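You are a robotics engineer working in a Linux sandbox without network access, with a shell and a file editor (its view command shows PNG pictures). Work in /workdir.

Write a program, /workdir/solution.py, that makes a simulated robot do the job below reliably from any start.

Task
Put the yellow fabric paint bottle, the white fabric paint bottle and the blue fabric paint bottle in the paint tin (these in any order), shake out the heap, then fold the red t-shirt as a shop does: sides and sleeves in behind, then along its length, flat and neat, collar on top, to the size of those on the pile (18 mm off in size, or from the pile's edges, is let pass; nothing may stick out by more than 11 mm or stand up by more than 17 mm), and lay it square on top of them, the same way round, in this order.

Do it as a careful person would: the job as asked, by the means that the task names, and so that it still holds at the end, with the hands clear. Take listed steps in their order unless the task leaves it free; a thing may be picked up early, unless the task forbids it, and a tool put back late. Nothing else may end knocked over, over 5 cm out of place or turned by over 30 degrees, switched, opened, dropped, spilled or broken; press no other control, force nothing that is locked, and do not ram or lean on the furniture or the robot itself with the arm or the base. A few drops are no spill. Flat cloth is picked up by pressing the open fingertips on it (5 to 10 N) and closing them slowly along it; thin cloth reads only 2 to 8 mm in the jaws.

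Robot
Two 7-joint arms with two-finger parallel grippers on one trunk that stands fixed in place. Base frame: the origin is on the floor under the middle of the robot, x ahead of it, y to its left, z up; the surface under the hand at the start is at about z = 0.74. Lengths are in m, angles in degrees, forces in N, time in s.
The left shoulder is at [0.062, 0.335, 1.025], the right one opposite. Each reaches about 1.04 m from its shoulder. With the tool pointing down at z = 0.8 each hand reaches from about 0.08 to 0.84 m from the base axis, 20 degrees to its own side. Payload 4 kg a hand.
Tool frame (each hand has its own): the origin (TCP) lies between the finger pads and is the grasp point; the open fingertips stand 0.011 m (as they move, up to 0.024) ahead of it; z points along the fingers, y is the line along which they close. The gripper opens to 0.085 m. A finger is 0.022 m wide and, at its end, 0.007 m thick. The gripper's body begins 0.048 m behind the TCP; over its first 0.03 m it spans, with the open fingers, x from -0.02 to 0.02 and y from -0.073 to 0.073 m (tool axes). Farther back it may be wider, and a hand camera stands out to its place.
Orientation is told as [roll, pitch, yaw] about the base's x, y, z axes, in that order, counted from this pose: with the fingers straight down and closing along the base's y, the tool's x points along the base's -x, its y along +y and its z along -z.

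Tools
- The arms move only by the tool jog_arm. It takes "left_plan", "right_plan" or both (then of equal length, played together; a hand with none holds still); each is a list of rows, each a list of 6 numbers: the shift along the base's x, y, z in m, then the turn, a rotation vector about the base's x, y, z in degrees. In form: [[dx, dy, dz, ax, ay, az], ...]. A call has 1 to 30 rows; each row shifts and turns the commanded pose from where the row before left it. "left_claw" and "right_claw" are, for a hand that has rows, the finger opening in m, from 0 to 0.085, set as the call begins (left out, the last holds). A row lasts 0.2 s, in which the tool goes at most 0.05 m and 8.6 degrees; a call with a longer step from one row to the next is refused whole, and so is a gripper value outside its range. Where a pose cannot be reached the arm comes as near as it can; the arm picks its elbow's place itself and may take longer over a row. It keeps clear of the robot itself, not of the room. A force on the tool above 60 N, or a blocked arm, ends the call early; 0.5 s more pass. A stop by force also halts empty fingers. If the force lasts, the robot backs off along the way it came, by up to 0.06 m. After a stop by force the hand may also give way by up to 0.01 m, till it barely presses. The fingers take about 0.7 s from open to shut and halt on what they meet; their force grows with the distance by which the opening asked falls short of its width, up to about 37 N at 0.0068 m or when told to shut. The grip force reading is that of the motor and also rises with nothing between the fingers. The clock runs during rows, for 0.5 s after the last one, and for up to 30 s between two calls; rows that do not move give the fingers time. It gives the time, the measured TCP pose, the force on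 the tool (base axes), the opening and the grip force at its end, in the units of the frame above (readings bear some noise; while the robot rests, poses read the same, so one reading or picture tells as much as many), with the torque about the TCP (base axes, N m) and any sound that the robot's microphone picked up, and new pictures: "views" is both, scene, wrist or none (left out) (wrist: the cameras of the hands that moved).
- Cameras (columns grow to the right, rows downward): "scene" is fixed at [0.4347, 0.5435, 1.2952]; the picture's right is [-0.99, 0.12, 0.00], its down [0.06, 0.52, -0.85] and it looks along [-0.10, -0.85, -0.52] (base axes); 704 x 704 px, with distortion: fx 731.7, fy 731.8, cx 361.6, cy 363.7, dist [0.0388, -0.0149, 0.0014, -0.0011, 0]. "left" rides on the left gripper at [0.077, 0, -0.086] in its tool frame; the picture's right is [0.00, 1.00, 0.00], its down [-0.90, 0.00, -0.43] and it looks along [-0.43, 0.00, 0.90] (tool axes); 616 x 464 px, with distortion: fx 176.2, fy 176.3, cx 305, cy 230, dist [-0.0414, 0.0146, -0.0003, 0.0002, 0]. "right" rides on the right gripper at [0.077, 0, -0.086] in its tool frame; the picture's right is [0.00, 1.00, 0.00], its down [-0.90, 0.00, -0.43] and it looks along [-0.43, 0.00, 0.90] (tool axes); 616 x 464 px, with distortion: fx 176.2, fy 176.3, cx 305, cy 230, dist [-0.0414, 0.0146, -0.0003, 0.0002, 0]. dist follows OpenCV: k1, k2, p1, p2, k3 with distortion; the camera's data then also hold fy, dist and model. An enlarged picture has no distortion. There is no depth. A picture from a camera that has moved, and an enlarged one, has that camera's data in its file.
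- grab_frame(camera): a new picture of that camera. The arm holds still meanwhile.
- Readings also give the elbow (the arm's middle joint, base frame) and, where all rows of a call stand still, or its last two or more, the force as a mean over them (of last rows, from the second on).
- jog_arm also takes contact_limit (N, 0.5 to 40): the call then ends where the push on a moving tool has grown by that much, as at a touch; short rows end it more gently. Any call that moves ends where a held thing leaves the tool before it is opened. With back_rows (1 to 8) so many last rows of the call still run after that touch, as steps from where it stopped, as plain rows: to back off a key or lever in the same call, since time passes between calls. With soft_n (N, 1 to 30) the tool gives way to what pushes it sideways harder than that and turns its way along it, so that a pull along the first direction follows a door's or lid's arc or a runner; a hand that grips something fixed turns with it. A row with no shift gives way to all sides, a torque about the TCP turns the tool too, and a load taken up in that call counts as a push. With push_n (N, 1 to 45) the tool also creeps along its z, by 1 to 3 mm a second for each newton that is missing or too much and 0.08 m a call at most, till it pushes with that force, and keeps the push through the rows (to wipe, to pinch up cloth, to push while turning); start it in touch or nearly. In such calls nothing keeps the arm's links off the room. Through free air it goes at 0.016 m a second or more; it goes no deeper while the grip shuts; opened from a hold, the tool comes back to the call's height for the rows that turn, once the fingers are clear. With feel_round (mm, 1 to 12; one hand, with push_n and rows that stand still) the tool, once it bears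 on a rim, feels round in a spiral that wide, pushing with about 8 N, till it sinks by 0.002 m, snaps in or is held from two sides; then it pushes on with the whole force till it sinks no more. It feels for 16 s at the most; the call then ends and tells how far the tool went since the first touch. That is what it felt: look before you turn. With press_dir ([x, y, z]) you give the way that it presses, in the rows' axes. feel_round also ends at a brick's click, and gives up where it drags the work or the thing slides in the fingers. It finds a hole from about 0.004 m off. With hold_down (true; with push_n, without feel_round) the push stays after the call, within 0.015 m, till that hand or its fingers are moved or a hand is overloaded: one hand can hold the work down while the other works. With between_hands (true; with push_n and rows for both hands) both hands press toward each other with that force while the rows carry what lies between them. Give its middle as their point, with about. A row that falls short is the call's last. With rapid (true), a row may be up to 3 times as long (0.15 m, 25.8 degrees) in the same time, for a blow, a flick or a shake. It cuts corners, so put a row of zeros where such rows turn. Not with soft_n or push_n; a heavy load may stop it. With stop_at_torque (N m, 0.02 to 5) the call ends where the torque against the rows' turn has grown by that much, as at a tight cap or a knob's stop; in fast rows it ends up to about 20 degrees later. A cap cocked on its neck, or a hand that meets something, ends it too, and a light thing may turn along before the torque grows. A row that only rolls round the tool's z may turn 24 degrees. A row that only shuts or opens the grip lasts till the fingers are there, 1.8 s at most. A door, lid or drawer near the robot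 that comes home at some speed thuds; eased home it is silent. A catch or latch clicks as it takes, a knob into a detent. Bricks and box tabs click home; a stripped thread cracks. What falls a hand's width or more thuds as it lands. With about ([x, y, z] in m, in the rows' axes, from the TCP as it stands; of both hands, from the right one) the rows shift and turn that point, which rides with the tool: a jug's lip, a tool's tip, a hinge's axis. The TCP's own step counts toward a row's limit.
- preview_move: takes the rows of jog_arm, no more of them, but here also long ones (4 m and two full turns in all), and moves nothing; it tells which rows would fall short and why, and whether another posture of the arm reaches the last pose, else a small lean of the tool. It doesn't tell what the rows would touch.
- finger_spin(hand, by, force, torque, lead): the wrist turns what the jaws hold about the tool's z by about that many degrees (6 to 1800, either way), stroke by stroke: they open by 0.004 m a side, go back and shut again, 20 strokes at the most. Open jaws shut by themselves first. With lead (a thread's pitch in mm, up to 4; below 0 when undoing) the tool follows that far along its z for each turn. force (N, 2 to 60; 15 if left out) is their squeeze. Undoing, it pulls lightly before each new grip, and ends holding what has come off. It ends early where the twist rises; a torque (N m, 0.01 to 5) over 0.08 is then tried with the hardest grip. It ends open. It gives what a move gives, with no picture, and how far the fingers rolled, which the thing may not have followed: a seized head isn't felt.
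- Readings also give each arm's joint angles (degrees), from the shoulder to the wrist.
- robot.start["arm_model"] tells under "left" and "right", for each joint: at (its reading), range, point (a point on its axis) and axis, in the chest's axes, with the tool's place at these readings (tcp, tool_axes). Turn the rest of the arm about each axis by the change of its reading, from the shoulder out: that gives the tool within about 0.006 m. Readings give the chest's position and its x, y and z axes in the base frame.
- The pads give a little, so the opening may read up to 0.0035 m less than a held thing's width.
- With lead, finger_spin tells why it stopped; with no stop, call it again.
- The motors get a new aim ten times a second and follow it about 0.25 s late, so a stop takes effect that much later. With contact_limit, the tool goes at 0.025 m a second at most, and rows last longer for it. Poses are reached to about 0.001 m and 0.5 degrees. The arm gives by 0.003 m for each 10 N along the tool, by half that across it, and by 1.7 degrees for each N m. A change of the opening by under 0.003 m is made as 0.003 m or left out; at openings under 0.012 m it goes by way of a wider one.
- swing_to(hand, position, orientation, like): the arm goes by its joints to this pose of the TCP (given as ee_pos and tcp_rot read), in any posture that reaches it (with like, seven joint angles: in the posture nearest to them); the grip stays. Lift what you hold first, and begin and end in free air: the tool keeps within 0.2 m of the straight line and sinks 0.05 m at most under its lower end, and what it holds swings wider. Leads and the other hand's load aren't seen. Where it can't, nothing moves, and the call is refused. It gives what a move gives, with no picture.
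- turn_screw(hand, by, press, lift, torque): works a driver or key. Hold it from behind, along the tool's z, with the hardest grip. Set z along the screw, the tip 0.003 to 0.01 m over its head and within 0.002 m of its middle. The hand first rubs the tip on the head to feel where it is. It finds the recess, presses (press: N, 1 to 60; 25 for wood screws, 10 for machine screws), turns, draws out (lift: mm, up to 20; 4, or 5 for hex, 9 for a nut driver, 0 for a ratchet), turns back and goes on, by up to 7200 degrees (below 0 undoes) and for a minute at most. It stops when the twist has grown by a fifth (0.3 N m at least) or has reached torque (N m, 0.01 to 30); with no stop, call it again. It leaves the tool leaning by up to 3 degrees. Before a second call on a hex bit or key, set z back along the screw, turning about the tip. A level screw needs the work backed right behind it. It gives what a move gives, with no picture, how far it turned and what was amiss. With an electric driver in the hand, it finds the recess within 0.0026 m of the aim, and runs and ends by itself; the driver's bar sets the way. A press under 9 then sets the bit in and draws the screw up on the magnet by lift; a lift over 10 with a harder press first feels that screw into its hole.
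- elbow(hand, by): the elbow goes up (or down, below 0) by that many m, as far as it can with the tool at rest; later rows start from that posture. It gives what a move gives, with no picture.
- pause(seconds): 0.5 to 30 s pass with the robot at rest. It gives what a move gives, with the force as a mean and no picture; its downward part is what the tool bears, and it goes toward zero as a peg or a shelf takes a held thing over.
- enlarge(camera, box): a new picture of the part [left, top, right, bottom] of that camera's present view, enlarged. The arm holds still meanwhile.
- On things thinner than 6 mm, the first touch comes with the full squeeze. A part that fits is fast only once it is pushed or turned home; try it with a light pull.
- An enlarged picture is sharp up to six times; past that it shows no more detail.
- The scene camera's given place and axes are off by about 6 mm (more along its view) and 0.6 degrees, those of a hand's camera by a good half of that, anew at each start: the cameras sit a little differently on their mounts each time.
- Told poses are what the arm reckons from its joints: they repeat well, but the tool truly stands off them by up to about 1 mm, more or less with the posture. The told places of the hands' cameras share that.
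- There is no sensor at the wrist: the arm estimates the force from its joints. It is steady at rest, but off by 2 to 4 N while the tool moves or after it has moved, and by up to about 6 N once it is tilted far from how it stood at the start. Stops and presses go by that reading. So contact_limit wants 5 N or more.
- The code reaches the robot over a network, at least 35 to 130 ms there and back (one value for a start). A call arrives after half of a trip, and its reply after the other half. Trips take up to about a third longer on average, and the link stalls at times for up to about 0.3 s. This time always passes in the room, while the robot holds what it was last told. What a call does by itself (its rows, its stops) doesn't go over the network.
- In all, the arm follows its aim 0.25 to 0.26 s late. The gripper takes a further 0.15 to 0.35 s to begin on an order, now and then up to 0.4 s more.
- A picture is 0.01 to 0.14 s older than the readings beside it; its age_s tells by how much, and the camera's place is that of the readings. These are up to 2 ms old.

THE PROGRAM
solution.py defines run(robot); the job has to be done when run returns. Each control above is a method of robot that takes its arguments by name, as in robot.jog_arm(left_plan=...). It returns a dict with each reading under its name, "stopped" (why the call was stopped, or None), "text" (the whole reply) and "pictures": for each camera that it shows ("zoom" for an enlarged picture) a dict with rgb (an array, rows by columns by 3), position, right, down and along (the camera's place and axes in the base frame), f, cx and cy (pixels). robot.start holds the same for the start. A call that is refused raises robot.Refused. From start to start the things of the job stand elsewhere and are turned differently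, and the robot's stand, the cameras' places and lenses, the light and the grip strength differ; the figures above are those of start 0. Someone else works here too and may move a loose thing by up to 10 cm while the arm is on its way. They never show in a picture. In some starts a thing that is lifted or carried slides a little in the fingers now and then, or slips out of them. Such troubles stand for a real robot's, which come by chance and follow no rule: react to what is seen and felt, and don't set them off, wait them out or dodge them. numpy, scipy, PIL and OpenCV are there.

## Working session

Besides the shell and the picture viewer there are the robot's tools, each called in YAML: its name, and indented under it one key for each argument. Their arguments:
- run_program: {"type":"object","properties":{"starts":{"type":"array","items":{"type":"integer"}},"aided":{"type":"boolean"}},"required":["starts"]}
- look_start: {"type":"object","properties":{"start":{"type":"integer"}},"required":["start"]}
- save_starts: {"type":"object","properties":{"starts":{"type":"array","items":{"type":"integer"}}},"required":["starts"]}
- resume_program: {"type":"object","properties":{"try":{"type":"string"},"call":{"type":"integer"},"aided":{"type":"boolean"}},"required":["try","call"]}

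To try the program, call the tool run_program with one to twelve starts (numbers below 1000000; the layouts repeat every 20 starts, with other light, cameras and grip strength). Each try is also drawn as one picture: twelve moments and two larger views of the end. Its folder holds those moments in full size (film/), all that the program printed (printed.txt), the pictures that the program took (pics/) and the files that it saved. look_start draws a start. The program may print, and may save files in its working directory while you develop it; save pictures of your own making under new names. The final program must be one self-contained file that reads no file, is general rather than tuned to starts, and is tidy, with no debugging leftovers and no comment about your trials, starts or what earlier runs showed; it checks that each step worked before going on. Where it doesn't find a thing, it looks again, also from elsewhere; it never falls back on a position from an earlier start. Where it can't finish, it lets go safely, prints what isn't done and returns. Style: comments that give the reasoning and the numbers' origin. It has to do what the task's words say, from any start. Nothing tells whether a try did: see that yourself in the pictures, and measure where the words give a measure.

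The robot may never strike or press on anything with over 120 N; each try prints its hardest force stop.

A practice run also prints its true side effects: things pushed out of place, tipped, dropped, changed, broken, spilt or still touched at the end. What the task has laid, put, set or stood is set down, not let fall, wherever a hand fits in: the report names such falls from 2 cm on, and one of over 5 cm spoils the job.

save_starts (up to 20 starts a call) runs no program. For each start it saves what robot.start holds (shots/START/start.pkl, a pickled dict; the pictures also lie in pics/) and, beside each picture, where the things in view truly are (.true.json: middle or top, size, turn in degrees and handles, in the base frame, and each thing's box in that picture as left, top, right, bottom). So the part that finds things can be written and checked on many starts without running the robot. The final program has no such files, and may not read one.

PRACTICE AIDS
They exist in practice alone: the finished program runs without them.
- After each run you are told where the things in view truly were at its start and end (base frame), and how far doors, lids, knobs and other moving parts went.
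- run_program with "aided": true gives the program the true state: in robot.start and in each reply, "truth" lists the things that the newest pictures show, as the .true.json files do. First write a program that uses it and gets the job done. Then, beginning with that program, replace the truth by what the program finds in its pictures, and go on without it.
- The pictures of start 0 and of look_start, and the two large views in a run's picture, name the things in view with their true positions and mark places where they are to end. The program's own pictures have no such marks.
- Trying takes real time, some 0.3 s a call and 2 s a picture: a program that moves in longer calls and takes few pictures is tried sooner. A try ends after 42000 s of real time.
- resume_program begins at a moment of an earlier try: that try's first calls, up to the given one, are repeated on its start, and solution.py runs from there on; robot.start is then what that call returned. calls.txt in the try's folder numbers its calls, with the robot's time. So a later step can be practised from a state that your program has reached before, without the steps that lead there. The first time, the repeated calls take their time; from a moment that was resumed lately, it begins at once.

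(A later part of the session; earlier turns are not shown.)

```bash
cd /workdir; cat src/c2_things.py src/d_move.py
```

```text
# ---------------------------------------------------------------- the other things

TIN_SIZE, TIN_RIM = np.array([0.14, 0.09]), TABLE + 0.035
TRAY_SIZE, TRAY_RIM = np.array([0.31, 0.27]), TABLE + 0.015
PILE_SIZE, PILE_TOP = np.array([0.244, 0.215]), TABLE + 0.047
BOTTLE_MIDDLE = TABLE + 0.05
HUES = {"yellow": is_yellow, "blue": is_blue}
BOX_EDGE = np.array([p for s in np.linspace(-0.42, 0.42, 20) for side in (-0.5, 0.5) for p in ((s, side), (side, s))])


def convex_patch(places):
    patch = np.zeros(GRID.shape[:2], np.uint8)
    if len(places):
        cv2.fillConvexPoly(patch, cv2.convexHull(np.round((places - ORIGIN) / CELL).astype(np.int32)[:, ::-1]), 1)
    return patch > 0


def bounding_box(outline, axis=None):
    """The rectangle round an outline along that axis, or else along the tightest one's long side."""
    if axis is None:
        _, (first, second), angle = cv2.minAreaRect(outline.astype(np.float32))
        axis = angle + 90 * (second > first)
    low, high = (bound(turned(outline, -axis), 0) for bound in (np.min, np.max))
    return Lie(turned((low + high) / 2, axis), axis), high - low + CELL


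def sides(outline, lie, along):
    """How far left (first row) and right (second row) an outline reaches at places along a lie's axis."""
    spots = lie.spot(outline)
    return np.array([[bound(spots[abs(spots[:, 0] - v) < 0.006, 1], default=0) for v in along]
                     for bound in (max, min)])


def squared_box(outline, axis):
    """The rectangle round a folded shirt whose axis runs midway between the shirt's two sides."""
    for _ in range(3):
        box, size = bounding_box(outline, axis)
        along = np.linspace(-0.36, 0.36, 13) * size[0]
        axis += np.degrees(np.arctan(np.polyfit(along, sides(outline, box, along).mean(0), 1)[0]))
    return bounding_box(outline, axis)


def fitted_box(patch, size, guess):
    """A rectangle of known size fitted to a patch's edge; None if under half of it agrees."""
    edge, field = size * BOX_EDGE, signed_distance(patch)

    def misses(x):
        return sample(field, Lie(x[:2], x[2]).place(edge))
    x = [*guess.origin, guess.axis]
    for scale in (0.01, 0.003):
        x = least_squares(misses, x, x_scale=[0.01, 0.01, 4], loss="cauchy", f_scale=scale).x
    return Lie(x[:2], x[2]) if (abs(misses(x)) < 0.004).mean() > 0.5 else None


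def over_table(picture, height):
    """Where in a top view at that height the table lies behind, not the floor or the robot."""
    eye = np.array(picture["position"])
    return on_table(eye[:2] + (GRID - eye[:2]) * (eye[2] - TABLE) / (eye[2] - height))


def find_tin(picture):
    """The tin is the largest patch of bluish grey on the table."""
    patch, outline = largest_patch(opened(closed(is_grey(top_view(picture, TIN_RIM))
                                                 & over_table(picture, TIN_RIM), 1), 1))
    if patch.sum() * CELL ** 2 < 0.6 * TIN_SIZE.prod():
        return None
    return fitted_box(patch, TIN_SIZE, bounding_box(outline)[0])


def white_parts(picture, view, height, tin):
    """Outside the tin, whatever is grey; inside it, what is brighter than its floor round about."""
    light = cv2.GaussianBlur(view[..., 2].astype(np.float32), (0, 0), 1.5)
    labels = closed(grown(is_yellow(view) | is_blue(view), 3), 8)
    grey = is_grey(view) & ~labels & (light > np.median(light[(light > 0) & on_table(GRID)]))
    if tin is None:
        return [grey]
    corners = tin.place(TIN_SIZE / 2 * [[1, 1], [1, -1], [-1, -1], [-1, 1]])
    eye = np.array(picture["position"])
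    hidden = grown(convex_patch(np.concatenate([eye[:2] + (corners - eye[:2]) * (eye[2] - height) / (eye[2] - z)
                                                for z in (TABLE, TIN_RIM)])), 1)
    floor = cv2.morphologyEx(light, cv2.MORPH_OPEN, np.ones((19, 19)))
    return [grey & ~hidden, grey & hidden & (light > 1.3 * floor) & (light > 0.6 * light[grey].max(initial=0))]


def find_bottle(picture, colour, tin, height=BOTTLE_MIDDLE):
    """A bottle's image at that height: its middle, its heading to the nozzle, and its length."""
    view = top_view(picture, height)
    free = over_table(picture, height) & (GRID[..., 1] > -0.45) & ~largest_patch(closed(is_red(view), 7))[0]
    if colour == "white":
        masks = white_parts(picture, view, height, tin)
    else:
        masks = [closed(opened(HUES[colour](view) & free, 1), 7)]       # bridging the 22 mm label
    for mask in masks:
        body = largest_patch(opened(closed(mask & free, 1), 3))[0]
        if 0.0003 < body.sum() * CELL ** 2 < 0.004:
            whole = convex_patch(GRID[opened(mask, 1) & free & grown(body, 12)])
            box, size = bounding_box(largest_patch(whole)[1])
            nozzle_ahead = box.spot(GRID[whole].mean(0))[0] < 0
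            return Lie(GRID[body].mean(0), box.axis + 180 * (not nozzle_ahead)), size[0]
    return None, 0


def find_pile(picture):
    """The top shirt's middle and its heading to the collar, which is the end away from its star."""
    view = top_view(picture, PILE_TOP)
    outline = largest_patch(opened(closed(is_green(view), 1), 2))[1]
    patch = convex_patch(outline)
    star = GRID[is_yellow(view) & patch]
    if len(star) < 50 or abs(patch.sum() * CELL ** 2 / PILE_SIZE.prod() - 0.92) > 0.2:
        return None
    return squared_box(outline, heading(GRID[patch].mean(0) - star.mean(0)))[0]


def find_tray(picture, guess):
    """The tray's rim is a pale line 4 mm wide: the rectangle near `guess` that is darker on both sides."""
    light = np.log(channels(top_view(picture, TRAY_RIM))[2] + 5)
    best = np.array([*guess.origin, guess.axis])
    for step, count in (([0.002, 0.002, 0.8], 8), ([0.0007, 0.0007, 0.25], 3)):
        tries = best + step * np.mgrid[(slice(-count, count + 1),) * 3].reshape(3, -1).T
        inner, rim, outer = (sample(light, [Lie(x[:2], x[2]).place((TRAY_SIZE + more) * BOX_EDGE) for x in tries])
                             for more in (-0.014, -0.005, 0.004))
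        contrast = np.clip(rim - np.maximum(inner, outer), 0, 0.4).mean(1)
        best = tries[contrast.argmax()]
    return Lie(best[:2], best[2]) if contrast.max() > 0.08 else None


def remounted(picture, error):
    """The picture with its camera shifted (m) and turned (rad) by `error`, in the camera's own axes."""
    axes = np.array([picture[k] for k in ("right", "down", "along")])
    right, down, along = Rotation.from_rotvec(error[3:]).as_matrix().T @ axes
    return dict(picture, position=picture["position"] + error[:3] @ axes, right=right, down=down, along=along)


def mount_error(pictures):
    """How a hand's camera sits on its mount: the error that makes the mat the same square in all views."""
    edges = []
    for picture in pictures:
        view = top_view(picture, TABLE)
        outline = largest_patch(opened(is_mat(view), 3))[1]
        pixels = project(picture, np.c_[outline, np.full(len(outline), TABLE)])[::3]
        edges.append(np.c_[(pixels - [picture["cx"], picture["cy"]]) / picture["f"], np.ones(len(pixels))])
    box, size = bounding_box(outline)
    spread = np.repeat([0.0035, np.radians(0.35)], 3)               # the cameras' stated tolerance

    def misses(x):
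        mat, off = Lie(x[6:8], x[8]), [x[:6] / spread * 0.003]
        for picture, edge in zip(pictures, edges):
            eye = remounted(picture, x[:6])
            rays = edge @ [eye["right"], eye["down"], eye["along"]]
            places = eye["position"][:2] + rays[:, :2] * (TABLE - eye["position"][2]) / rays[:, 2:]
            off.append(abs(mat.spot(places)).max(1) - x[9] / 2)
        return np.concatenate(off)
    x = np.r_[np.zeros(6), box.origin, box.axis, size.mean()]
    limit = np.r_[3 * spread, np.full(4, np.inf)]
    for scale in (0.004, 0.001):
        x = least_squares(misses, x, bounds=(-limit, limit), x_scale=[*spread, 0.003, 0.003, 0.5, 0.003],
                          loss="cauchy", f_scale=scale).x
    return x[:6] if (abs(misses(x)) < 0.002).mean() > 0.6 else np.zeros(6)


# ---------------------------------------------------------------- moving the arms

FINGERTIP = 0.024                  # the shut fingertips stand this far ahead of the TCP
UPPER_ARM, FOREARM, HAND = 0.42, 0.314, 0.309 + FINGERTIP      # lengths from the arm model
READING_ZERO = np.diag([-1.0, 1.0, -1.0])     # the tool's axes at a reading of [0, 0, 0]
DOWN = np.diag([1.0, -1.0, -1.0])             # fingers down, camera towards +x
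STILL = [0.0] * 6


def stop(xy, z, yaw, lean=(0.0, 0.0)):
    """A waypoint: the fingertips' place, the camera's heading, and the fingers' lean in degrees."""
    return np.array([xy[0], xy[1], z, yaw, lean[0], lean[1]], float)


def leaned(lean):
    return Rotation.from_rotvec([lean[1], -lean[0], 0], degrees=True).as_matrix()


def spun(yaw):
    return Rotation.from_euler("z", yaw, degrees=True).as_matrix() @ DOWN


class Arms:
    """Both arms, moved along waypoints."""

    def __init__(self, robot):
        self.robot, self.state = robot, robot.start
        chest = np.array(robot.start["chest position"])
        self.shoulder = {hand: chest + robot.start["arm_model"][hand]["point"][1] for hand in BOTH}
        self.yaw = {hand: 0.0 for hand in BOTH}
        self.mount = {hand: np.zeros(6) for hand in BOTH}

    def bearing(self, hand, xy):
        return heading(np.asarray(xy[:2]) - self.shoulder[hand][:2])

    def reach(self, hand, xy):
        return np.linalg.norm(np.asarray(xy[:2]) - self.shoulder[hand][:2])

    def width(self, hand):
        return self.state[hand + "_width"]

    def measured(self, hand):
        axes = Rotation.from_euler("xyz", self.state[hand + "_tcp_rot"], degrees=True).as_matrix()
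        return np.array(self.state[hand + "_ee_pos"]), axes @ READING_ZERO

    def here(self, hand, up=0.0):
        """The waypoint at which the hand stands, or one straight above it."""
        tcp, axes = self.measured(hand)
        fingers = axes[:, 2]
        lean = unit(fingers[:2]) * np.degrees(np.arccos(np.clip(-fingers[2], -1, 1)))
        yaw = heading((leaned(lean).T @ axes)[:, 0])
        tip = tcp + FINGERTIP * fingers
        return stop(tip, tip[2] + up, self.yaw[hand] + wrapped(yaw - self.yaw[hand]), lean)

    def pose(self, hand, point):
        """TCP and axes for a waypoint, the fingers leaning out or in only as far as reach demands.

        That keeps the elbow bent by 35 to 140 degrees (wrist 0.27 to 0.70 m from the shoulder)
        and the wrist 14 degrees short of its limit.
        """
        extra = np.array(sorted(np.arange(-40, 90, 0.5), key=abs))
        leans = point[4:] + extra[:, None] * way(self.bearing(hand, point))
        size = np.maximum(np.linalg.norm(leans, axis=1), 1e-6)
        fingers = np.c_[leans * (np.sin(np.radians(size)) / size)[:, None], -np.cos(np.radians(size))]
        wrist = point[:3] - HAND * fingers - self.shoulder[hand]
        span, flat = np.linalg.norm(wrist, axis=1), np.linalg.norm(wrist[:, :2], axis=1)
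        slope = np.arctan2(wrist[:, 2], flat) - np.arccos(
            np.clip((span ** 2 + FOREARM ** 2 - UPPER_ARM ** 2) / (2 * span * FOREARM), -1, 1))
        forearm = np.c_[wrist[:, :2] * (np.cos(slope) / flat)[:, None], np.sin(slope)]
        fits = (span > 0.27) & (span < 0.70) & ((forearm * fingers).sum(1) > np.cos(np.radians(103)))
        k = fits.argmax() if fits.any() else span.argmin()
        return point[:3] - FINGERTIP * fingers[k], leaned(leans[k]) @ spun(point[3])

    def jaws_across(self, hand, xy, across, later=()):
        """The camera heading that makes the jaws close along `across` with the least wrist roll.

        `later` lists (place, further turn) that the hand is to reach with the same grip.
        """
        def roll(yaw):
            return max(abs(yaw + turn - self.bearing(hand, place)) for place, turn in ((xy, 0), *later))
        return min((wrapped(across + 90, 180) + k for k in (-180, 0, 180)), key=roll)

    def level_lean(self, hand, xy, yaw, least=0):
        """A lean about the jaws' own line, so that both fingertips meet the table together."""
        outwards = way(yaw) * np.sign(way(yaw) @ way(self.bearing(hand, xy)))
        for size in sorted(range(-30, 56, 2), key=lambda size: abs(size - least)):
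            point = stop(xy, TABLE + 0.01, yaw, size * outwards)
            if abs(self.pose(hand, point)[1][2, 1]) < 0.02:
                break
        return point[4:]

    def rows(self, paths, step):
        """Rows for the hands, in step with each other, each within a row's limits."""
        tracks = {}
        for hand, path in paths.items():
            tracks[hand] = [self.here(hand)] + list(path)
        poses = {hand: [self.measured(hand)] for hand in paths}
        for leg in range(len(next(iter(paths.values())))):
            change = [track[leg + 1] - track[leg] for track in tracks.values()]
            count = max(int(max(np.linalg.norm(c[:3]) / 0.006, np.linalg.norm(c[3:]))) for c in change) + 1
            for (hand, track), c in zip(tracks.items(), change):
                poses[hand] += [self.pose(hand, track[leg] + c * (k + 1) / count) for k in range(count)]
        turn = 8.4 * max(1, step / 0.05)
        pace = 1e-6
        for track in poses.values():
            places, axes = np.array([p for p, _ in track]), Rotation.from_matrix([r for _, r in track])
            pace = np.maximum(pace, np.maximum(np.linalg.norm(np.diff(places, axis=0), axis=1) / step,
                                               np.degrees((axes[1:] * axes[:-1].inv()).magnitude()) / turn))
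        clock = np.r_[0, np.cumsum(pace)]
        ticks = np.linspace(0, clock[-1], int(clock[-1]) + 2)
        plans = {}
        for hand, track in poses.items():
            places = np.array([np.interp(ticks, clock, c) for c in np.array([p for p, _ in track]).T]).T
            axes = Slerp(clock, Rotation.from_matrix([r for _, r in track]))(ticks)
            plans[hand] = np.c_[np.diff(places, axis=0),
                                (axes[1:] * axes[:-1].inv()).as_rotvec(degrees=True)].tolist()
        return plans

    def jog(self, plans, claws=None, **options):
        options.update({hand + "_plan": plan for hand, plan in plans.items()})
        options.update({hand + "_claw": width for hand, width in (claws or {}).items()})
        self.state = self.robot.jog_arm(**options)
        return not self.state["stopped"]

    def move(self, paths, step=0.049, claws=None, rest=0, **options):
        """Follow a list of waypoints with each hand, `step` metres a row. False if stopped."""
        plans = {hand: plan + [STILL] * rest for hand, plan in self.rows(paths, step).items()}
        if step > 0.05:
            options["rapid"] = True
        for hand, path in paths.items():
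            self.yaw[hand] = (self.here(hand)[3] + path[-1][3]) / 2     # within half a turn of any stop
        return all(self.jog({hand: plan[first:first + 30] for hand, plan in plans.items()}, claws, **options)
                   for first in range(0, len(next(iter(plans.values()))), 30))

    def grip(self, claws, **options):
        return self.jog({hand: [STILL] for hand in claws}, claws, **options)

    def swing(self, hand, point, like):
        tcp, axes = self.pose(hand, point)
        reading = Rotation.from_matrix(axes @ READING_ZERO).as_euler("xyz", degrees=True)
        self.state = self.robot.swing_to(hand=hand, position=tcp.tolist(), orientation=reading.tolist(), like=like)
        self.yaw[hand] = point[3]

    def look(self, hand, middle, half, height):
        """An enlarged picture of a rectangle of the table from where that hand's camera is now."""
        tcp, axes = self.measured(hand)
        camera = dict(self.robot.start["pictures"][hand], position=tcp + axes @ [0.077, 0, -0.086],
                      right=axes[:, 1], down=axes @ [-0.903, 0, -0.43], along=axes @ [-0.43, 0, 0.903])
        rows, columns = camera["rgb"].shape[:2]
        corners = np.asarray(middle) + half * np.array([[1, 1], [1, -1], [-1, 1], [-1, -1]])
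        pixels = project(camera, np.c_[corners, np.full(4, height)])
        first = np.clip(pixels.min(0), 0, [columns - 40, rows - 40])
        last = np.clip(pixels.max(0), first + 39, [columns - 1, rows - 1])
        reply = self.robot.enlarge(camera=hand, box=[int(n) for n in (*first, *last)])
        return remounted(reply["pictures"]["zoom"], self.mount[hand])
```

```bash
cd /workdir; cat src/e_table.py
```

```text
# ---------------------------------------------------------------- looking about

PARK = {"left": stop((0.50, 0.20), 1.0, -15), "right": stop((0.48, -0.33), 1.15, 0, (5, 0))}
POSTURE = {"left": [20, 22, 0, 84, 0, 75, 0], "right": [0, 12, 0, 70, 0, 95, 0]}      # elbows up
CAMERA_OUT = 0.077                 # the hand's camera stands this far beside the fingers


class Stuck(Exception):
    """The job cannot go on."""


class Slipped(Exception):
    """The fingers missed or lost what they were to hold, or a move was stopped."""


def park(arms):
    """Both hands open and high up: the left one aside, the right one's camera over the mat."""
    left, right = arms.here("left"), arms.here("right")
    left[:2] += np.clip(-0.22 - left[1], 0, 0.1) * unit([-0.2, 1])       # first out from under the right arm
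    left[2], right[2] = max(left[2], 0.88), max(right[2], 0.92)
    arms.move({"left": [left, PARK["left"]], "right": [right, PARK["right"]]}, step=0.09,
              claws=dict.fromkeys(BOTH, 0.085), rest=1)
    for hand in BOTH:
        joints = arms.state[hand + "_joint angles"]
        if abs(joints[2]) > 35 or joints[5] < 10:                         # the elbow has wandered sideways
            arms.swing(hand, PARK[hand], POSTURE[hand])


def look_down(arms, hand, xy, z, half, yaw=0.0):
    """A picture from straight above a place, with the fingertips at that height."""
    arms.move({hand: [stop(xy - CAMERA_OUT * way(yaw), z, yaw)]}, rest=1)
    return arms.look(hand, xy, half, 0.77)


def search(arms, hand, lookouts, z, half, find):
    """Look down on one place after another till `find` makes something of the picture."""
    for xy in lookouts:
        found = find(look_down(arms, hand, np.array(xy), z, half))
        if found is not None:
            return found
    return None


def calibrate(arms):
    """Find how the right camera sits on its mount, from three views of the mat."""
    pictures = []
    for yaw in (-85, 85, 0):
        arms.move({"right": [PARK["right"] + [0, 0, 0, yaw, 0, 0]]}, step=0.09, rest=2)
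        pictures.append(arms.look("right", (0.56, -0.34), 0.36, TABLE))
    arms.mount["right"] = mount_error(pictures)
    note("mount", arms.mount["right"].round(4))  #D


# ---------------------------------------------------------------- the bottles

BOTTLE_LOOKOUTS = [(0.46, 0.0), (0.46, 0.12), (0.5, -0.2), (0.66, 0.0)]
BOTTLE_GRIP = 0.026                # 4 mm under the bottle's width squeezes it with about 22 N
BOTTLE_LOW, BOTTLE_HIGH = TABLE + 0.026, TABLE + 0.125     # at its shoulder; its foot above the others


def holds_bottle(arms):
    return arms.width("left") > BOTTLE_GRIP + 0.002


def locate_bottle(arms, colour):
    def find(picture):
        tin = find_tin(picture)
        bottle = find_bottle(picture, colour, tin)[0]
        return tin and bottle and (tin, bottle)
    return search(arms, "left", BOTTLE_LOOKOUTS, 1.0, 0.24, find)


def across_tin(tin):
    """The hand's heading at which the jaws close across the tin, where there is room for them."""
    return wrapped(tin.axis + 90, 180) - 90


def take_bottle(arms, place, z, yaw, lean=(0, 0)):
    """Come down along the fingers, grip, and lift."""
    low = stop(place, z, yaw, lean)
    back = np.r_[-arms.pose("left", low)[1][:, 2], 0, 0, 0]
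    arms.move({"left": [low + 0.08 * back]}, claws={"left": 0.06})
    if arms.move({"left": [low]}, contact_limit=8):
        arms.grip({"left": BOTTLE_GRIP})
    if not arms.move({"left": [stop(place, BOTTLE_HIGH, yaw, lean)]}, step=0.03) or not holds_bottle(arms):
        raise Slipped


def carry_bottle(arms, point):
    if not arms.move({"left": [point]}, step=0.03, rest=1) or not holds_bottle(arms):
        raise Slipped


def leave_bottle(arms, low):
    """Lower the bottle till it stands, open and rise. It may hang up to 2 cm lower than it was taken."""
    carry_bottle(arms, low + [0, 0, 0.045, 0, 0, 0])
    arms.move({"left": [low]}, contact_limit=6)
    if arms.here("left")[2] > low[2] + 0.027:                   # that is the tin's rim or another bottle
        carry_bottle(arms, stop(low, BOTTLE_HIGH, low[3], low[4:]))
        return False
    arms.grip({"left": 0.046})
    back = np.r_[-arms.measured("left")[1][:, 2], 0, 0, 0]
    arms.move({"left": [arms.here("left") + 0.06 * back, stop(low, BOTTLE_HIGH, low[3])]})
    return True


def turn_bottle(arms, bottle, axis):
    """Turn a lying bottle where it lies."""
    turn = wrapped(axis - bottle.axis)
    yaw = arms.jaws_across("left", bottle.origin, bottle.axis + 90, [(bottle.origin, turn)])
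    take_bottle(arms, bottle.origin, TABLE + 0.008, yaw)
    leave_bottle(arms, stop(bottle.origin, TABLE + 0.004, yaw + turn))


def stand_bottle(arms, bottle):
    """Take a lying bottle with the fingers leaning 55 degrees to its foot, and tip them back by 90."""
    yaw = wrapped(bottle.axis + 180)
    take_bottle(arms, bottle.origin + 0.02 * way(yaw), TABLE + 0.009, yaw, 55 * way(yaw))
    carry_bottle(arms, stop(bottle.origin, BOTTLE_HIGH, yaw, -35 * way(yaw)))
    leave_bottle(arms, stop(bottle.origin, TABLE + 0.003, yaw, -35 * way(yaw)))


def move_bottle(arms, colour, place, tin, slot):
    """One go at a bottle. It is looked at anew right before it is taken, and so is the tin."""
    yaw = across_tin(tin)
    for _ in range(3):                                          # till the camera is straight above it
        picture = look_down(arms, "left", place, BOTTLE_HIGH, 0.13, yaw)
        bottle, length = find_bottle(picture, colour, tin)
        note("bottle", colour, bottle and (bottle.origin.round(3), round(bottle.axis)), round(length, 3))  #D
        if bottle is None:
            return
        if np.linalg.norm(bottle.origin - place) < 0.02:
            break
        place = bottle.origin
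    if length > 0.05:                                           # a standing one is 0.03 across
        bottle = find_bottle(picture, colour, tin, TABLE + 0.018)[0] or bottle
        to_shoulder = arms.bearing("left", place) + 180
        if abs(wrapped(bottle.axis - to_shoulder)) > 35:
            return turn_bottle(arms, bottle, to_shoulder)
        return stand_bottle(arms, bottle)
    arms.move({"left": [stop(bottle.origin, BOTTLE_LOW + 0.08, yaw)]}, claws={"left": 0.06}, rest=1)
    again = find_bottle(arms.look("left", bottle.origin, 0.1, 0.77), colour, tin)[0]
    note("again", again and again.origin.round(3))  #D
    if again is None or np.linalg.norm(again.origin - bottle.origin) > 0.015:
        return
    take_bottle(arms, bottle.origin, BOTTLE_LOW, yaw)
    for _ in range(4):
        carry_bottle(arms, stop(tin.origin + slot * way(yaw), BOTTLE_HIGH, yaw))
        seen = find_tin(arms.look("left", tin.origin, 0.17, 0.77))
        note("tin", tin.origin.round(3), round(tin.axis), seen and (seen.origin.round(3), round(seen.axis)))  #D
        if seen is None or np.linalg.norm(seen.origin - tin.origin) > 0.012:
            tin = search(arms, "left", BOTTLE_LOOKOUTS, 1.0, 0.24, find_tin) or tin
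            yaw = across_tin(tin)
            carry_bottle(arms, stop(tin.origin + slot * way(yaw), BOTTLE_HIGH, yaw))
        if leave_bottle(arms, stop(tin.origin + slot * way(yaw), BOTTLE_LOW - 0.003, yaw)):
            return
    raise Stuck(f"the {colour} bottle does not go down into the tin")


def bottles_into_tin(arms):
    """Stand the bottles in a row along the tin, 4 cm apart. Gives the colours not seen in it."""
    missing = []
    for colour, slot in (("white", 0.0), ("yellow", -0.04), ("blue", 0.04)):
        for _ in range(8):
            tin, bottle = locate_bottle(arms, colour) or (None, None)
            note("locate", colour, tin and (tin.origin.round(3), round(tin.axis), bottle.origin.round(3)))  #D
            if tin is None or (abs(tin.spot(bottle.origin)) < TIN_SIZE / 2).all():
                break
            try:
                move_bottle(arms, colour, bottle.origin, tin, slot)
            except Slipped:
                note("SLIPPED")  #D
            arms.move({"left": [arms.here("left", 0.04)]}, claws={"left": 0.085})
        if tin is None or (abs(tin.spot(bottle.origin)) > TIN_SIZE / 2).any():
            missing.append(colour)
    return missing


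# ---------------------------------------------------------------- the tray with the pile

ASIDE = Lie((0.39, -0.865), 0)     # at the table's right end, clear of the spread shirt
TRAY_LOOKOUTS = [(0.44, -0.7), (0.46, -0.55), (0.48, -0.82), (0.68, -0.6), (0.68, -0.3)]


def locate_pile(arms, near=None):
    """The top shirt of the pile and the tray under it, both headed to the collar."""
    def find(picture):
        pile = find_pile(picture)
        tray = pile and find_tray(picture, pile)
        return tray and (pile, tray)
    found = search(arms, "right", [near] * (near is not None) + TRAY_LOOKOUTS, 1.08, 0.27, find)
    if found is None:
        raise Stuck("the pile is not to be seen")
    note("pile", *[(lie.origin.round(4), round(lie.axis, 1)) for lie in found])  #D
    return found


def slide_tray(arms, route):
    """Slide the tray through a list of lies by the rim at the collar end, where the pile leaves most room."""
    def rim(x, y, axis):
        return stop([x, y] + (TRAY_SIZE[0] / 2 - 0.002) * way(axis), TABLE + 0.007, axis + 90)
    lies = np.array([[*lie.origin, wrapped(lie.axis + 80) - 80] for lie in route])
    first = rim(*lies[0])
    arms.move({"right": [first + [0, 0, 0.15, 0, 0, 0], first + [0, 0, 0.015, 0, 0, 0]]}, claws={"right": 0.026})
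    if arms.move({"right": [first]}, contact_limit=8) and arms.grip({"right": 0}) and arms.width("right") > 0.002:
        arms.move({"right": [rim(*lie) for a, b in zip(lies, lies[1:])
                             for lie in np.linspace(a, b, int(abs(a[2] - b[2]) / 10) + 2)[1:]]}, step=0.04)
    arms.grip({"right": 0.022})
    arms.move({"right": [arms.here("right", 0.13)]})


def near_enough(lie, goal, distance=0.015):
    return np.linalg.norm(lie.origin - goal.origin) < distance and abs(wrapped(lie.axis - goal.axis)) < 5


def bring_tray(arms, tray, route):
    """Slide the tray along the route, and on from wherever it stays behind. Gives the pile and the tray."""
    for _ in range(4):
        nearest = np.argmin([np.linalg.norm(lie.origin - tray.origin) + 0.002 * abs(wrapped(lie.axis - tray.axis))
                             for lie in route])
        slide_tray(arms, [tray] + route[nearest:])
        pile, tray = locate_pile(arms, route[-1].origin)
        if near_enough(tray, route[-1]):
            return pile, tray
    raise Stuck("the tray does not slide to its place")
```

```bash
cd /workdir; cat src/f_cloth.py
```

```text
# ---------------------------------------------------------------- handling cloth

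SIDE = {"left": 1, "right": -1}
# Where the shirt is folded: the middle of its hem and its heading. Both arms reach all of it there.
WORK = Lie((0.285, -0.39), 15)


def survey(arms):
    """The shirt as the parked right hand sees it."""
    for middle, half in (((0.565, -0.34), 0.37), ((0.6, -0.4), 0.6)):
        shirt = Shirt(top_view(arms.look("right", middle, half, TABLE), TABLE + 0.005))
        if shirt.area > 0.015:                                  # a tight heap covers 0.028
            return shirt

    def find(picture):
        shirt = Shirt(top_view(picture, TABLE + 0.005))
        return shirt if shirt.area > 0.015 else None
    shirt = search(arms, "right", TRAY_LOOKOUTS, 1.08, 0.4, find)
    if shirt is None:
        raise Stuck("the red shirt is not to be seen")
    return shirt


def pinch(arms, grips, opening, leans=None, height=TABLE):
    """Press the open fingertips on the cloth with 7 N and close them. `grips` has (place, yaw) by hand."""
    paths = {}
    for hand, (place, yaw) in grips.items():
        lean = arms.level_lean(hand, place, yaw, (leans or {}).get(hand, 0))
        z = height + 0.004 + 0.011 * np.sin(np.radians(np.linalg.norm(lean)))       # half a finger's width
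        paths[hand] = [stop(place, level, yaw, lean) for level in (height + 0.13, z + 0.05, z)]
    arms.move(paths, claws=dict.fromkeys(grips, opening))
    arms.jog({hand: [STILL] * 3 for hand in grips}, push_n=7)
    arms.grip(dict.fromkeys(grips, 0), push_n=7)
    check_held(arms, grips)


def check_held(arms, hands):
    if min(arms.width(hand) for hand in hands) < 0.0008:        # empty jaws read 0, cloth 1.5 mm or more
        raise Slipped


def carry(arms, paths, holding=None, **options):
    if not arms.move(paths, **options):
        raise Slipped
    check_held(arms, holding or paths)


def release(arms, hands, opening=0.04):
    """Open just so far that the fingers stay on the cloth they held, and draw them out lengthwise."""
    arms.grip(dict.fromkeys(hands, opening))
    arms.move({hand: [arms.here(hand, 0.015) - np.r_[0.03 * arms.measured(hand)[1][:, 2], 0, 0, 0]]
               for hand in hands})


def let_go(arms):
    """Bring down whatever cloth a hand still holds, open both hands and park them."""
    for hand in BOTH:
        point = arms.here(hand)
        if 0.0008 < arms.width(hand) < 0.015 and point[2] > TABLE + 0.1:
            other = BOTH[hand == "left"]
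            paths = {hand: [stop((0.52, -0.33 + 0.1 * SIDE[hand]), TABLE + 0.08, point[3])]}
            paths[other] = [stop((0.52, -0.33 + 0.25 * SIDE[other]), TABLE + 0.15, arms.here(other)[3])]
            arms.move(paths)
    release(arms, BOTH, 0.06)
    park(arms)


def shake(arms, hands, depth):
    if not arms.jog({hand: [[0, 0, -depth, 0, 0, 0], STILL, [0, 0, depth, 0, 0, 0], STILL] for hand in hands},
                    rapid=True):
        raise Slipped


class Hold:
    """Both hands on the cloth, moved like the ends of a bar."""

    def __init__(self, arms, longest=1.0):
        self.arms, self.first = arms, {hand: arms.here(hand) for hand in BOTH}
        bar = self.first["left"] - self.first["right"]
        self.middle, self.line = (self.first["left"] + self.first["right"])[:2] / 2, heading(bar)
        self.span = min(np.linalg.norm(bar[:3]), longest)

    def at(self, middle, height, line, lean=(0, 0)):
        return {hand: stop(middle + SIDE[hand] * self.span / 2 * way(line), TABLE + height,
                           self.first[hand][3] + wrapped(line - self.line), lean) for hand in BOTH}

    def follow(self, *stops, **options):
        carry(self.arms, {hand: [both[hand] for both in stops] for hand in BOTH}, **options)

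    def shake_out(self, middle, height, line):
        """Lift the shirt clear of the table, and shake it once."""
        self.follow(self.at(self.middle, 0.14, self.line),
                    self.at((self.middle + middle) / 2, 0.8 * height, (self.line + line) / 2),
                    self.at(middle, height, line), step=0.07, rest=1)
        shake(self.arms, BOTH, 0.06)


# ---------------------------------------------------------------- shaking out

def lay_away(hold, frame):
    """Lay the hanging shirt down away from the robot, the hands ending at the frame's origin.

    It hangs 0.34 long between the cuffs; 6 cm of dragging turn its lower end out behind.
    """
    line = frame.axis + 90
    hold.shake_out(frame.place([-0.40, 0]), 0.42, line)
    hold.follow(*(hold.at(frame.place([v, 0]), height, line)
                  for v, height in ((-0.39, 0.34), (-0.29, 0.30), (-0.04, 0.05), (0, 0.014))))
    release(hold.arms, BOTH)


def lay_by_hem(hold):
    """Lay the shirt down towards the robot, collar first. It hangs 0.46 long from the hem's corners."""
    line, lean = WORK.axis + 90, 10 * way(WORK.axis)
    shift, drift = V.get("shift", 0), V.get("drift", 0)
    if V.get("low") and WORK.spot(hold.middle)[0] > 0.12 and abs(hold.line - line) < 25:
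        end = WORK.place([0.015, 0])
        hold.follow(*(hold.at(hold.middle + share * (end - hold.middle), height, hold.line if share < 0.5 else line, lean * (share > 0.9))
                      for share, height in ((0.1, 0.08), (0.8, 0.2), (0.95, 0.08), (1, 0.012))))
        return release(hold.arms, BOTH)
    hold.shake_out(WORK.place([0.56, drift - shift]), 0.53, line)
    hold.follow(*(hold.at(WORK.place([v, u - shift]), height, line, lean * (height < 0.1))
                  for v, u, height in ((0.555, drift, 0.47), (0.43, 0.3 * drift, 0.40), (0.37, 0, 0.33), (0.10, 0, 0.05),
                                       (0.05, 0, 0.022), (0.018, 0, 0.014))))
    release(hold.arms, BOTH)


def trail(arms):
    """Hang the shirt from the right hand, and draw it over the table so that its lowest end trails."""
    yaw, high = arms.here("right")[3], np.array([0.68, -0.05])
    carry(arms, {"right": [arms.here("right", 0.15), stop(high, 1.39, yaw)],
                 "left": [arms.here("left"), stop((0.5, 0.3), 1.05, -15)]}, ["right"], step=0.08, rest=1)
    shake(arms, ["right"], 0.08)
    carry(arms, {"right": [stop(high, 1.30, yaw), stop((0.55, -0.62), 0.84, yaw)],
                 "left": [arms.here("left"), stop((0.60, -0.05), 0.98, -35, (12, -10))]}, ["right"])
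    shirt, held = Shirt(top_view(arms.look("left", (0.65, -0.18), 0.25, TABLE), TABLE + 0.005)), arms.here("right")
    if shirt.area < 0.003:
        raise Slipped
    far = shirt.outline[np.linalg.norm(shirt.outline - held[:2], axis=1).argmax()]
    tail = shirt.tip(far, unit(far - held[:2]), 0.05, 0.04)
    note("tail", tail.round(3), np.linalg.norm(np.r_[tail, TABLE] - held[:3]).round(3))  #D
    return tail, np.linalg.norm(np.r_[tail, TABLE] - held[:3])


def hang(arms, place, across, least=1):
    """Whatever hangs lowest is a cuff or a hem corner. So hang the shirt from there in turn, till two
    such ends are in the hands; they lie over 0.42 apart. Then shake it out between them."""
    for count in range(1, 4):
        pinch(arms, {"right": (place, grip_yaw(arms, "right", place, across))}, 0.05)
        place, span = trail(arms)
        if span > 0.42 and count >= least or count == 3:
            break
        arms.move({"right": [arms.here("right", -0.06)], "left": [PARK["left"]]})
        release(arms, ["right"], 0.06)
        across = 0
    pinch(arms, {"left": (place, arms.bearing("left", place))}, 0.05)
    lay_away(Hold(arms, 0.52), Lie((0.68, -0.39), 0))


def grip_yaw(arms, hand, place, across, turn=0):
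    """Jaws closing along `across`; but far out, where the hand must lean, across its way from the shoulder."""
    bearing = arms.bearing(hand, place)
    if arms.reach(hand, place) > 0.70 and abs(wrapped(across + 90 - bearing, 180)) > 35:
        return bearing
    return arms.jaws_across(hand, place, across, [(WORK.place([0.25, 0.15 * SIDE[hand]]), turn)])


def within_reach(arms, places):
    """Leaning by 35 degrees a hand reaches 0.9 on the table; the arms must not cross."""
    return (5 < heading(places["left"] - places["right"]) < 165
            and all(arms.reach(hand, place) < 0.9 for hand, place in places.items()))


def take_both(arms, places, across, opening):
    turn = wrapped(WORK.axis + 90 - heading(places["left"] - places["right"]))
    pinch(arms, {hand: (place, grip_yaw(arms, hand, place, across, turn)) for hand, place in places.items()}, opening)


def take_hem(arms, lie, corners):
    inwards = unit(corners["right"] - corners["left"])
    take_both(arms, {hand: corner + 0.012 * way(lie.axis) + 0.016 * SIDE[hand] * inwards
                     for hand, corner in corners.items()}, lie.axis, 0.04)
    lay_by_hem(Hold(arms))


def take_cuffs(arms, _, cuffs):
    pinch(arms, {hand: (cuff, arms.bearing(hand, cuff)) for hand, cuff in cuffs.items()}, 0.045)
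    lay_away(Hold(arms, 0.52), Lie(WORK.place([0.56, -0.04]), WORK.axis) if V.get("low") else Lie((0.68, -0.39), 0))


def neighbouring_ends(arms, shirt):
    """Of a shirt lying as a triangle: its apex and the nearer end of its long side, by hand."""
    outline = shirt.outline[::2]
    first, second = np.unravel_index(np.linalg.norm(outline[:, None] - outline, axis=2).argmax(), (len(outline),) * 2)
    apex = outline[abs((outline - outline[first]) @ turned(unit(outline[second] - outline[first]), 90)).argmax()]
    for end in sorted(outline[[first, second]], key=lambda end: np.linalg.norm(end - apex)):
        pair = [shirt.tip(point, unit(point - shirt.points.mean(0)), 0.03, 0.035) for point in (apex, end)]
        for places in (dict(zip(BOTH, pair)), dict(zip(BOTH, pair[::-1]))):
            if np.linalg.norm(end - apex) > 0.24 and within_reach(arms, places):
                return places
    return None


def spread_further(arms, shirt, done):
    """Do the move that opens this shirt most, and give its name.

    Laid down by the hem it is flat; laid down by the cuffs its hem is free. It comes to lie face
    down only if the right hand holds the wearer's right side, so else it is hung from that cuff.
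    """
    left_side = -1 if shirt.shows_print() else 1
    sides = [left_side] if shirt.shows_print() or shirt.area > 0.12 else [1, -1]      # the print may be covered
    for name, free, find, take in (("hem", shirt.hem_is_free() and done[-3:] != ["hem"] * 3, shirt.hem_corner, take_hem),
                                   ("cuffs", shirt.yoke_is_free() and done[-2:] != ["cuffs"] * 2, shirt.cuff, take_cuffs)):
        if not free:
            continue
        for side in sides:
            places = {hand: find(side * SIDE[hand]) for hand in BOTH}
            if within_reach(arms, places):
                note("OP", name, places)  #D
                take(arms, shirt.lie, places)
                return name
        note("OP right cuff")  #D
        hang(arms, shirt.cuff(-left_side), shirt.lie.axis)
        return "hang"
    places = neighbouring_ends(arms, shirt) if shirt.area > 0.06 and done[-1:] != ["ends"] else None
    if places:
        note("OP ends", places)  #D
        take_both(arms, places, heading(places["left"] - places["right"]) + 90, 0.045)
        lay_by_hem(Hold(arms, 0.36))
        return "ends"
    middle = shirt.points.mean(0)
    far = shirt.outline[np.linalg.norm(shirt.outline - middle, axis=1).argmax()]
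    note("OP heap")  #D
    hang(arms, shirt.tip(far, unit(far - middle), 0.05, 0.04), heading(far - middle) + 90, 1 if shirt.area > 0.06 else 2)
    return "hang"


def spread(arms):
    """Shake the shirt out till it lies flat, face down, with its hem at the robot."""
    done = []
    for _ in range(14):
        shirt = survey(arms).match()
        describe("STATE", shirt)  #D
        if done[-1:] == ["hem"] and shirt.lies_flat():
            return shirt
        if overtime(): raise Stuck("overtime")  #D
        try:
            done.append(spread_further(arms, shirt, done))
            park(arms)
        except Slipped:
            note("SLIPPED")  #D
            done.append("slip")
            let_go(arms)
    raise Stuck("the shirt does not come to lie flat")
```

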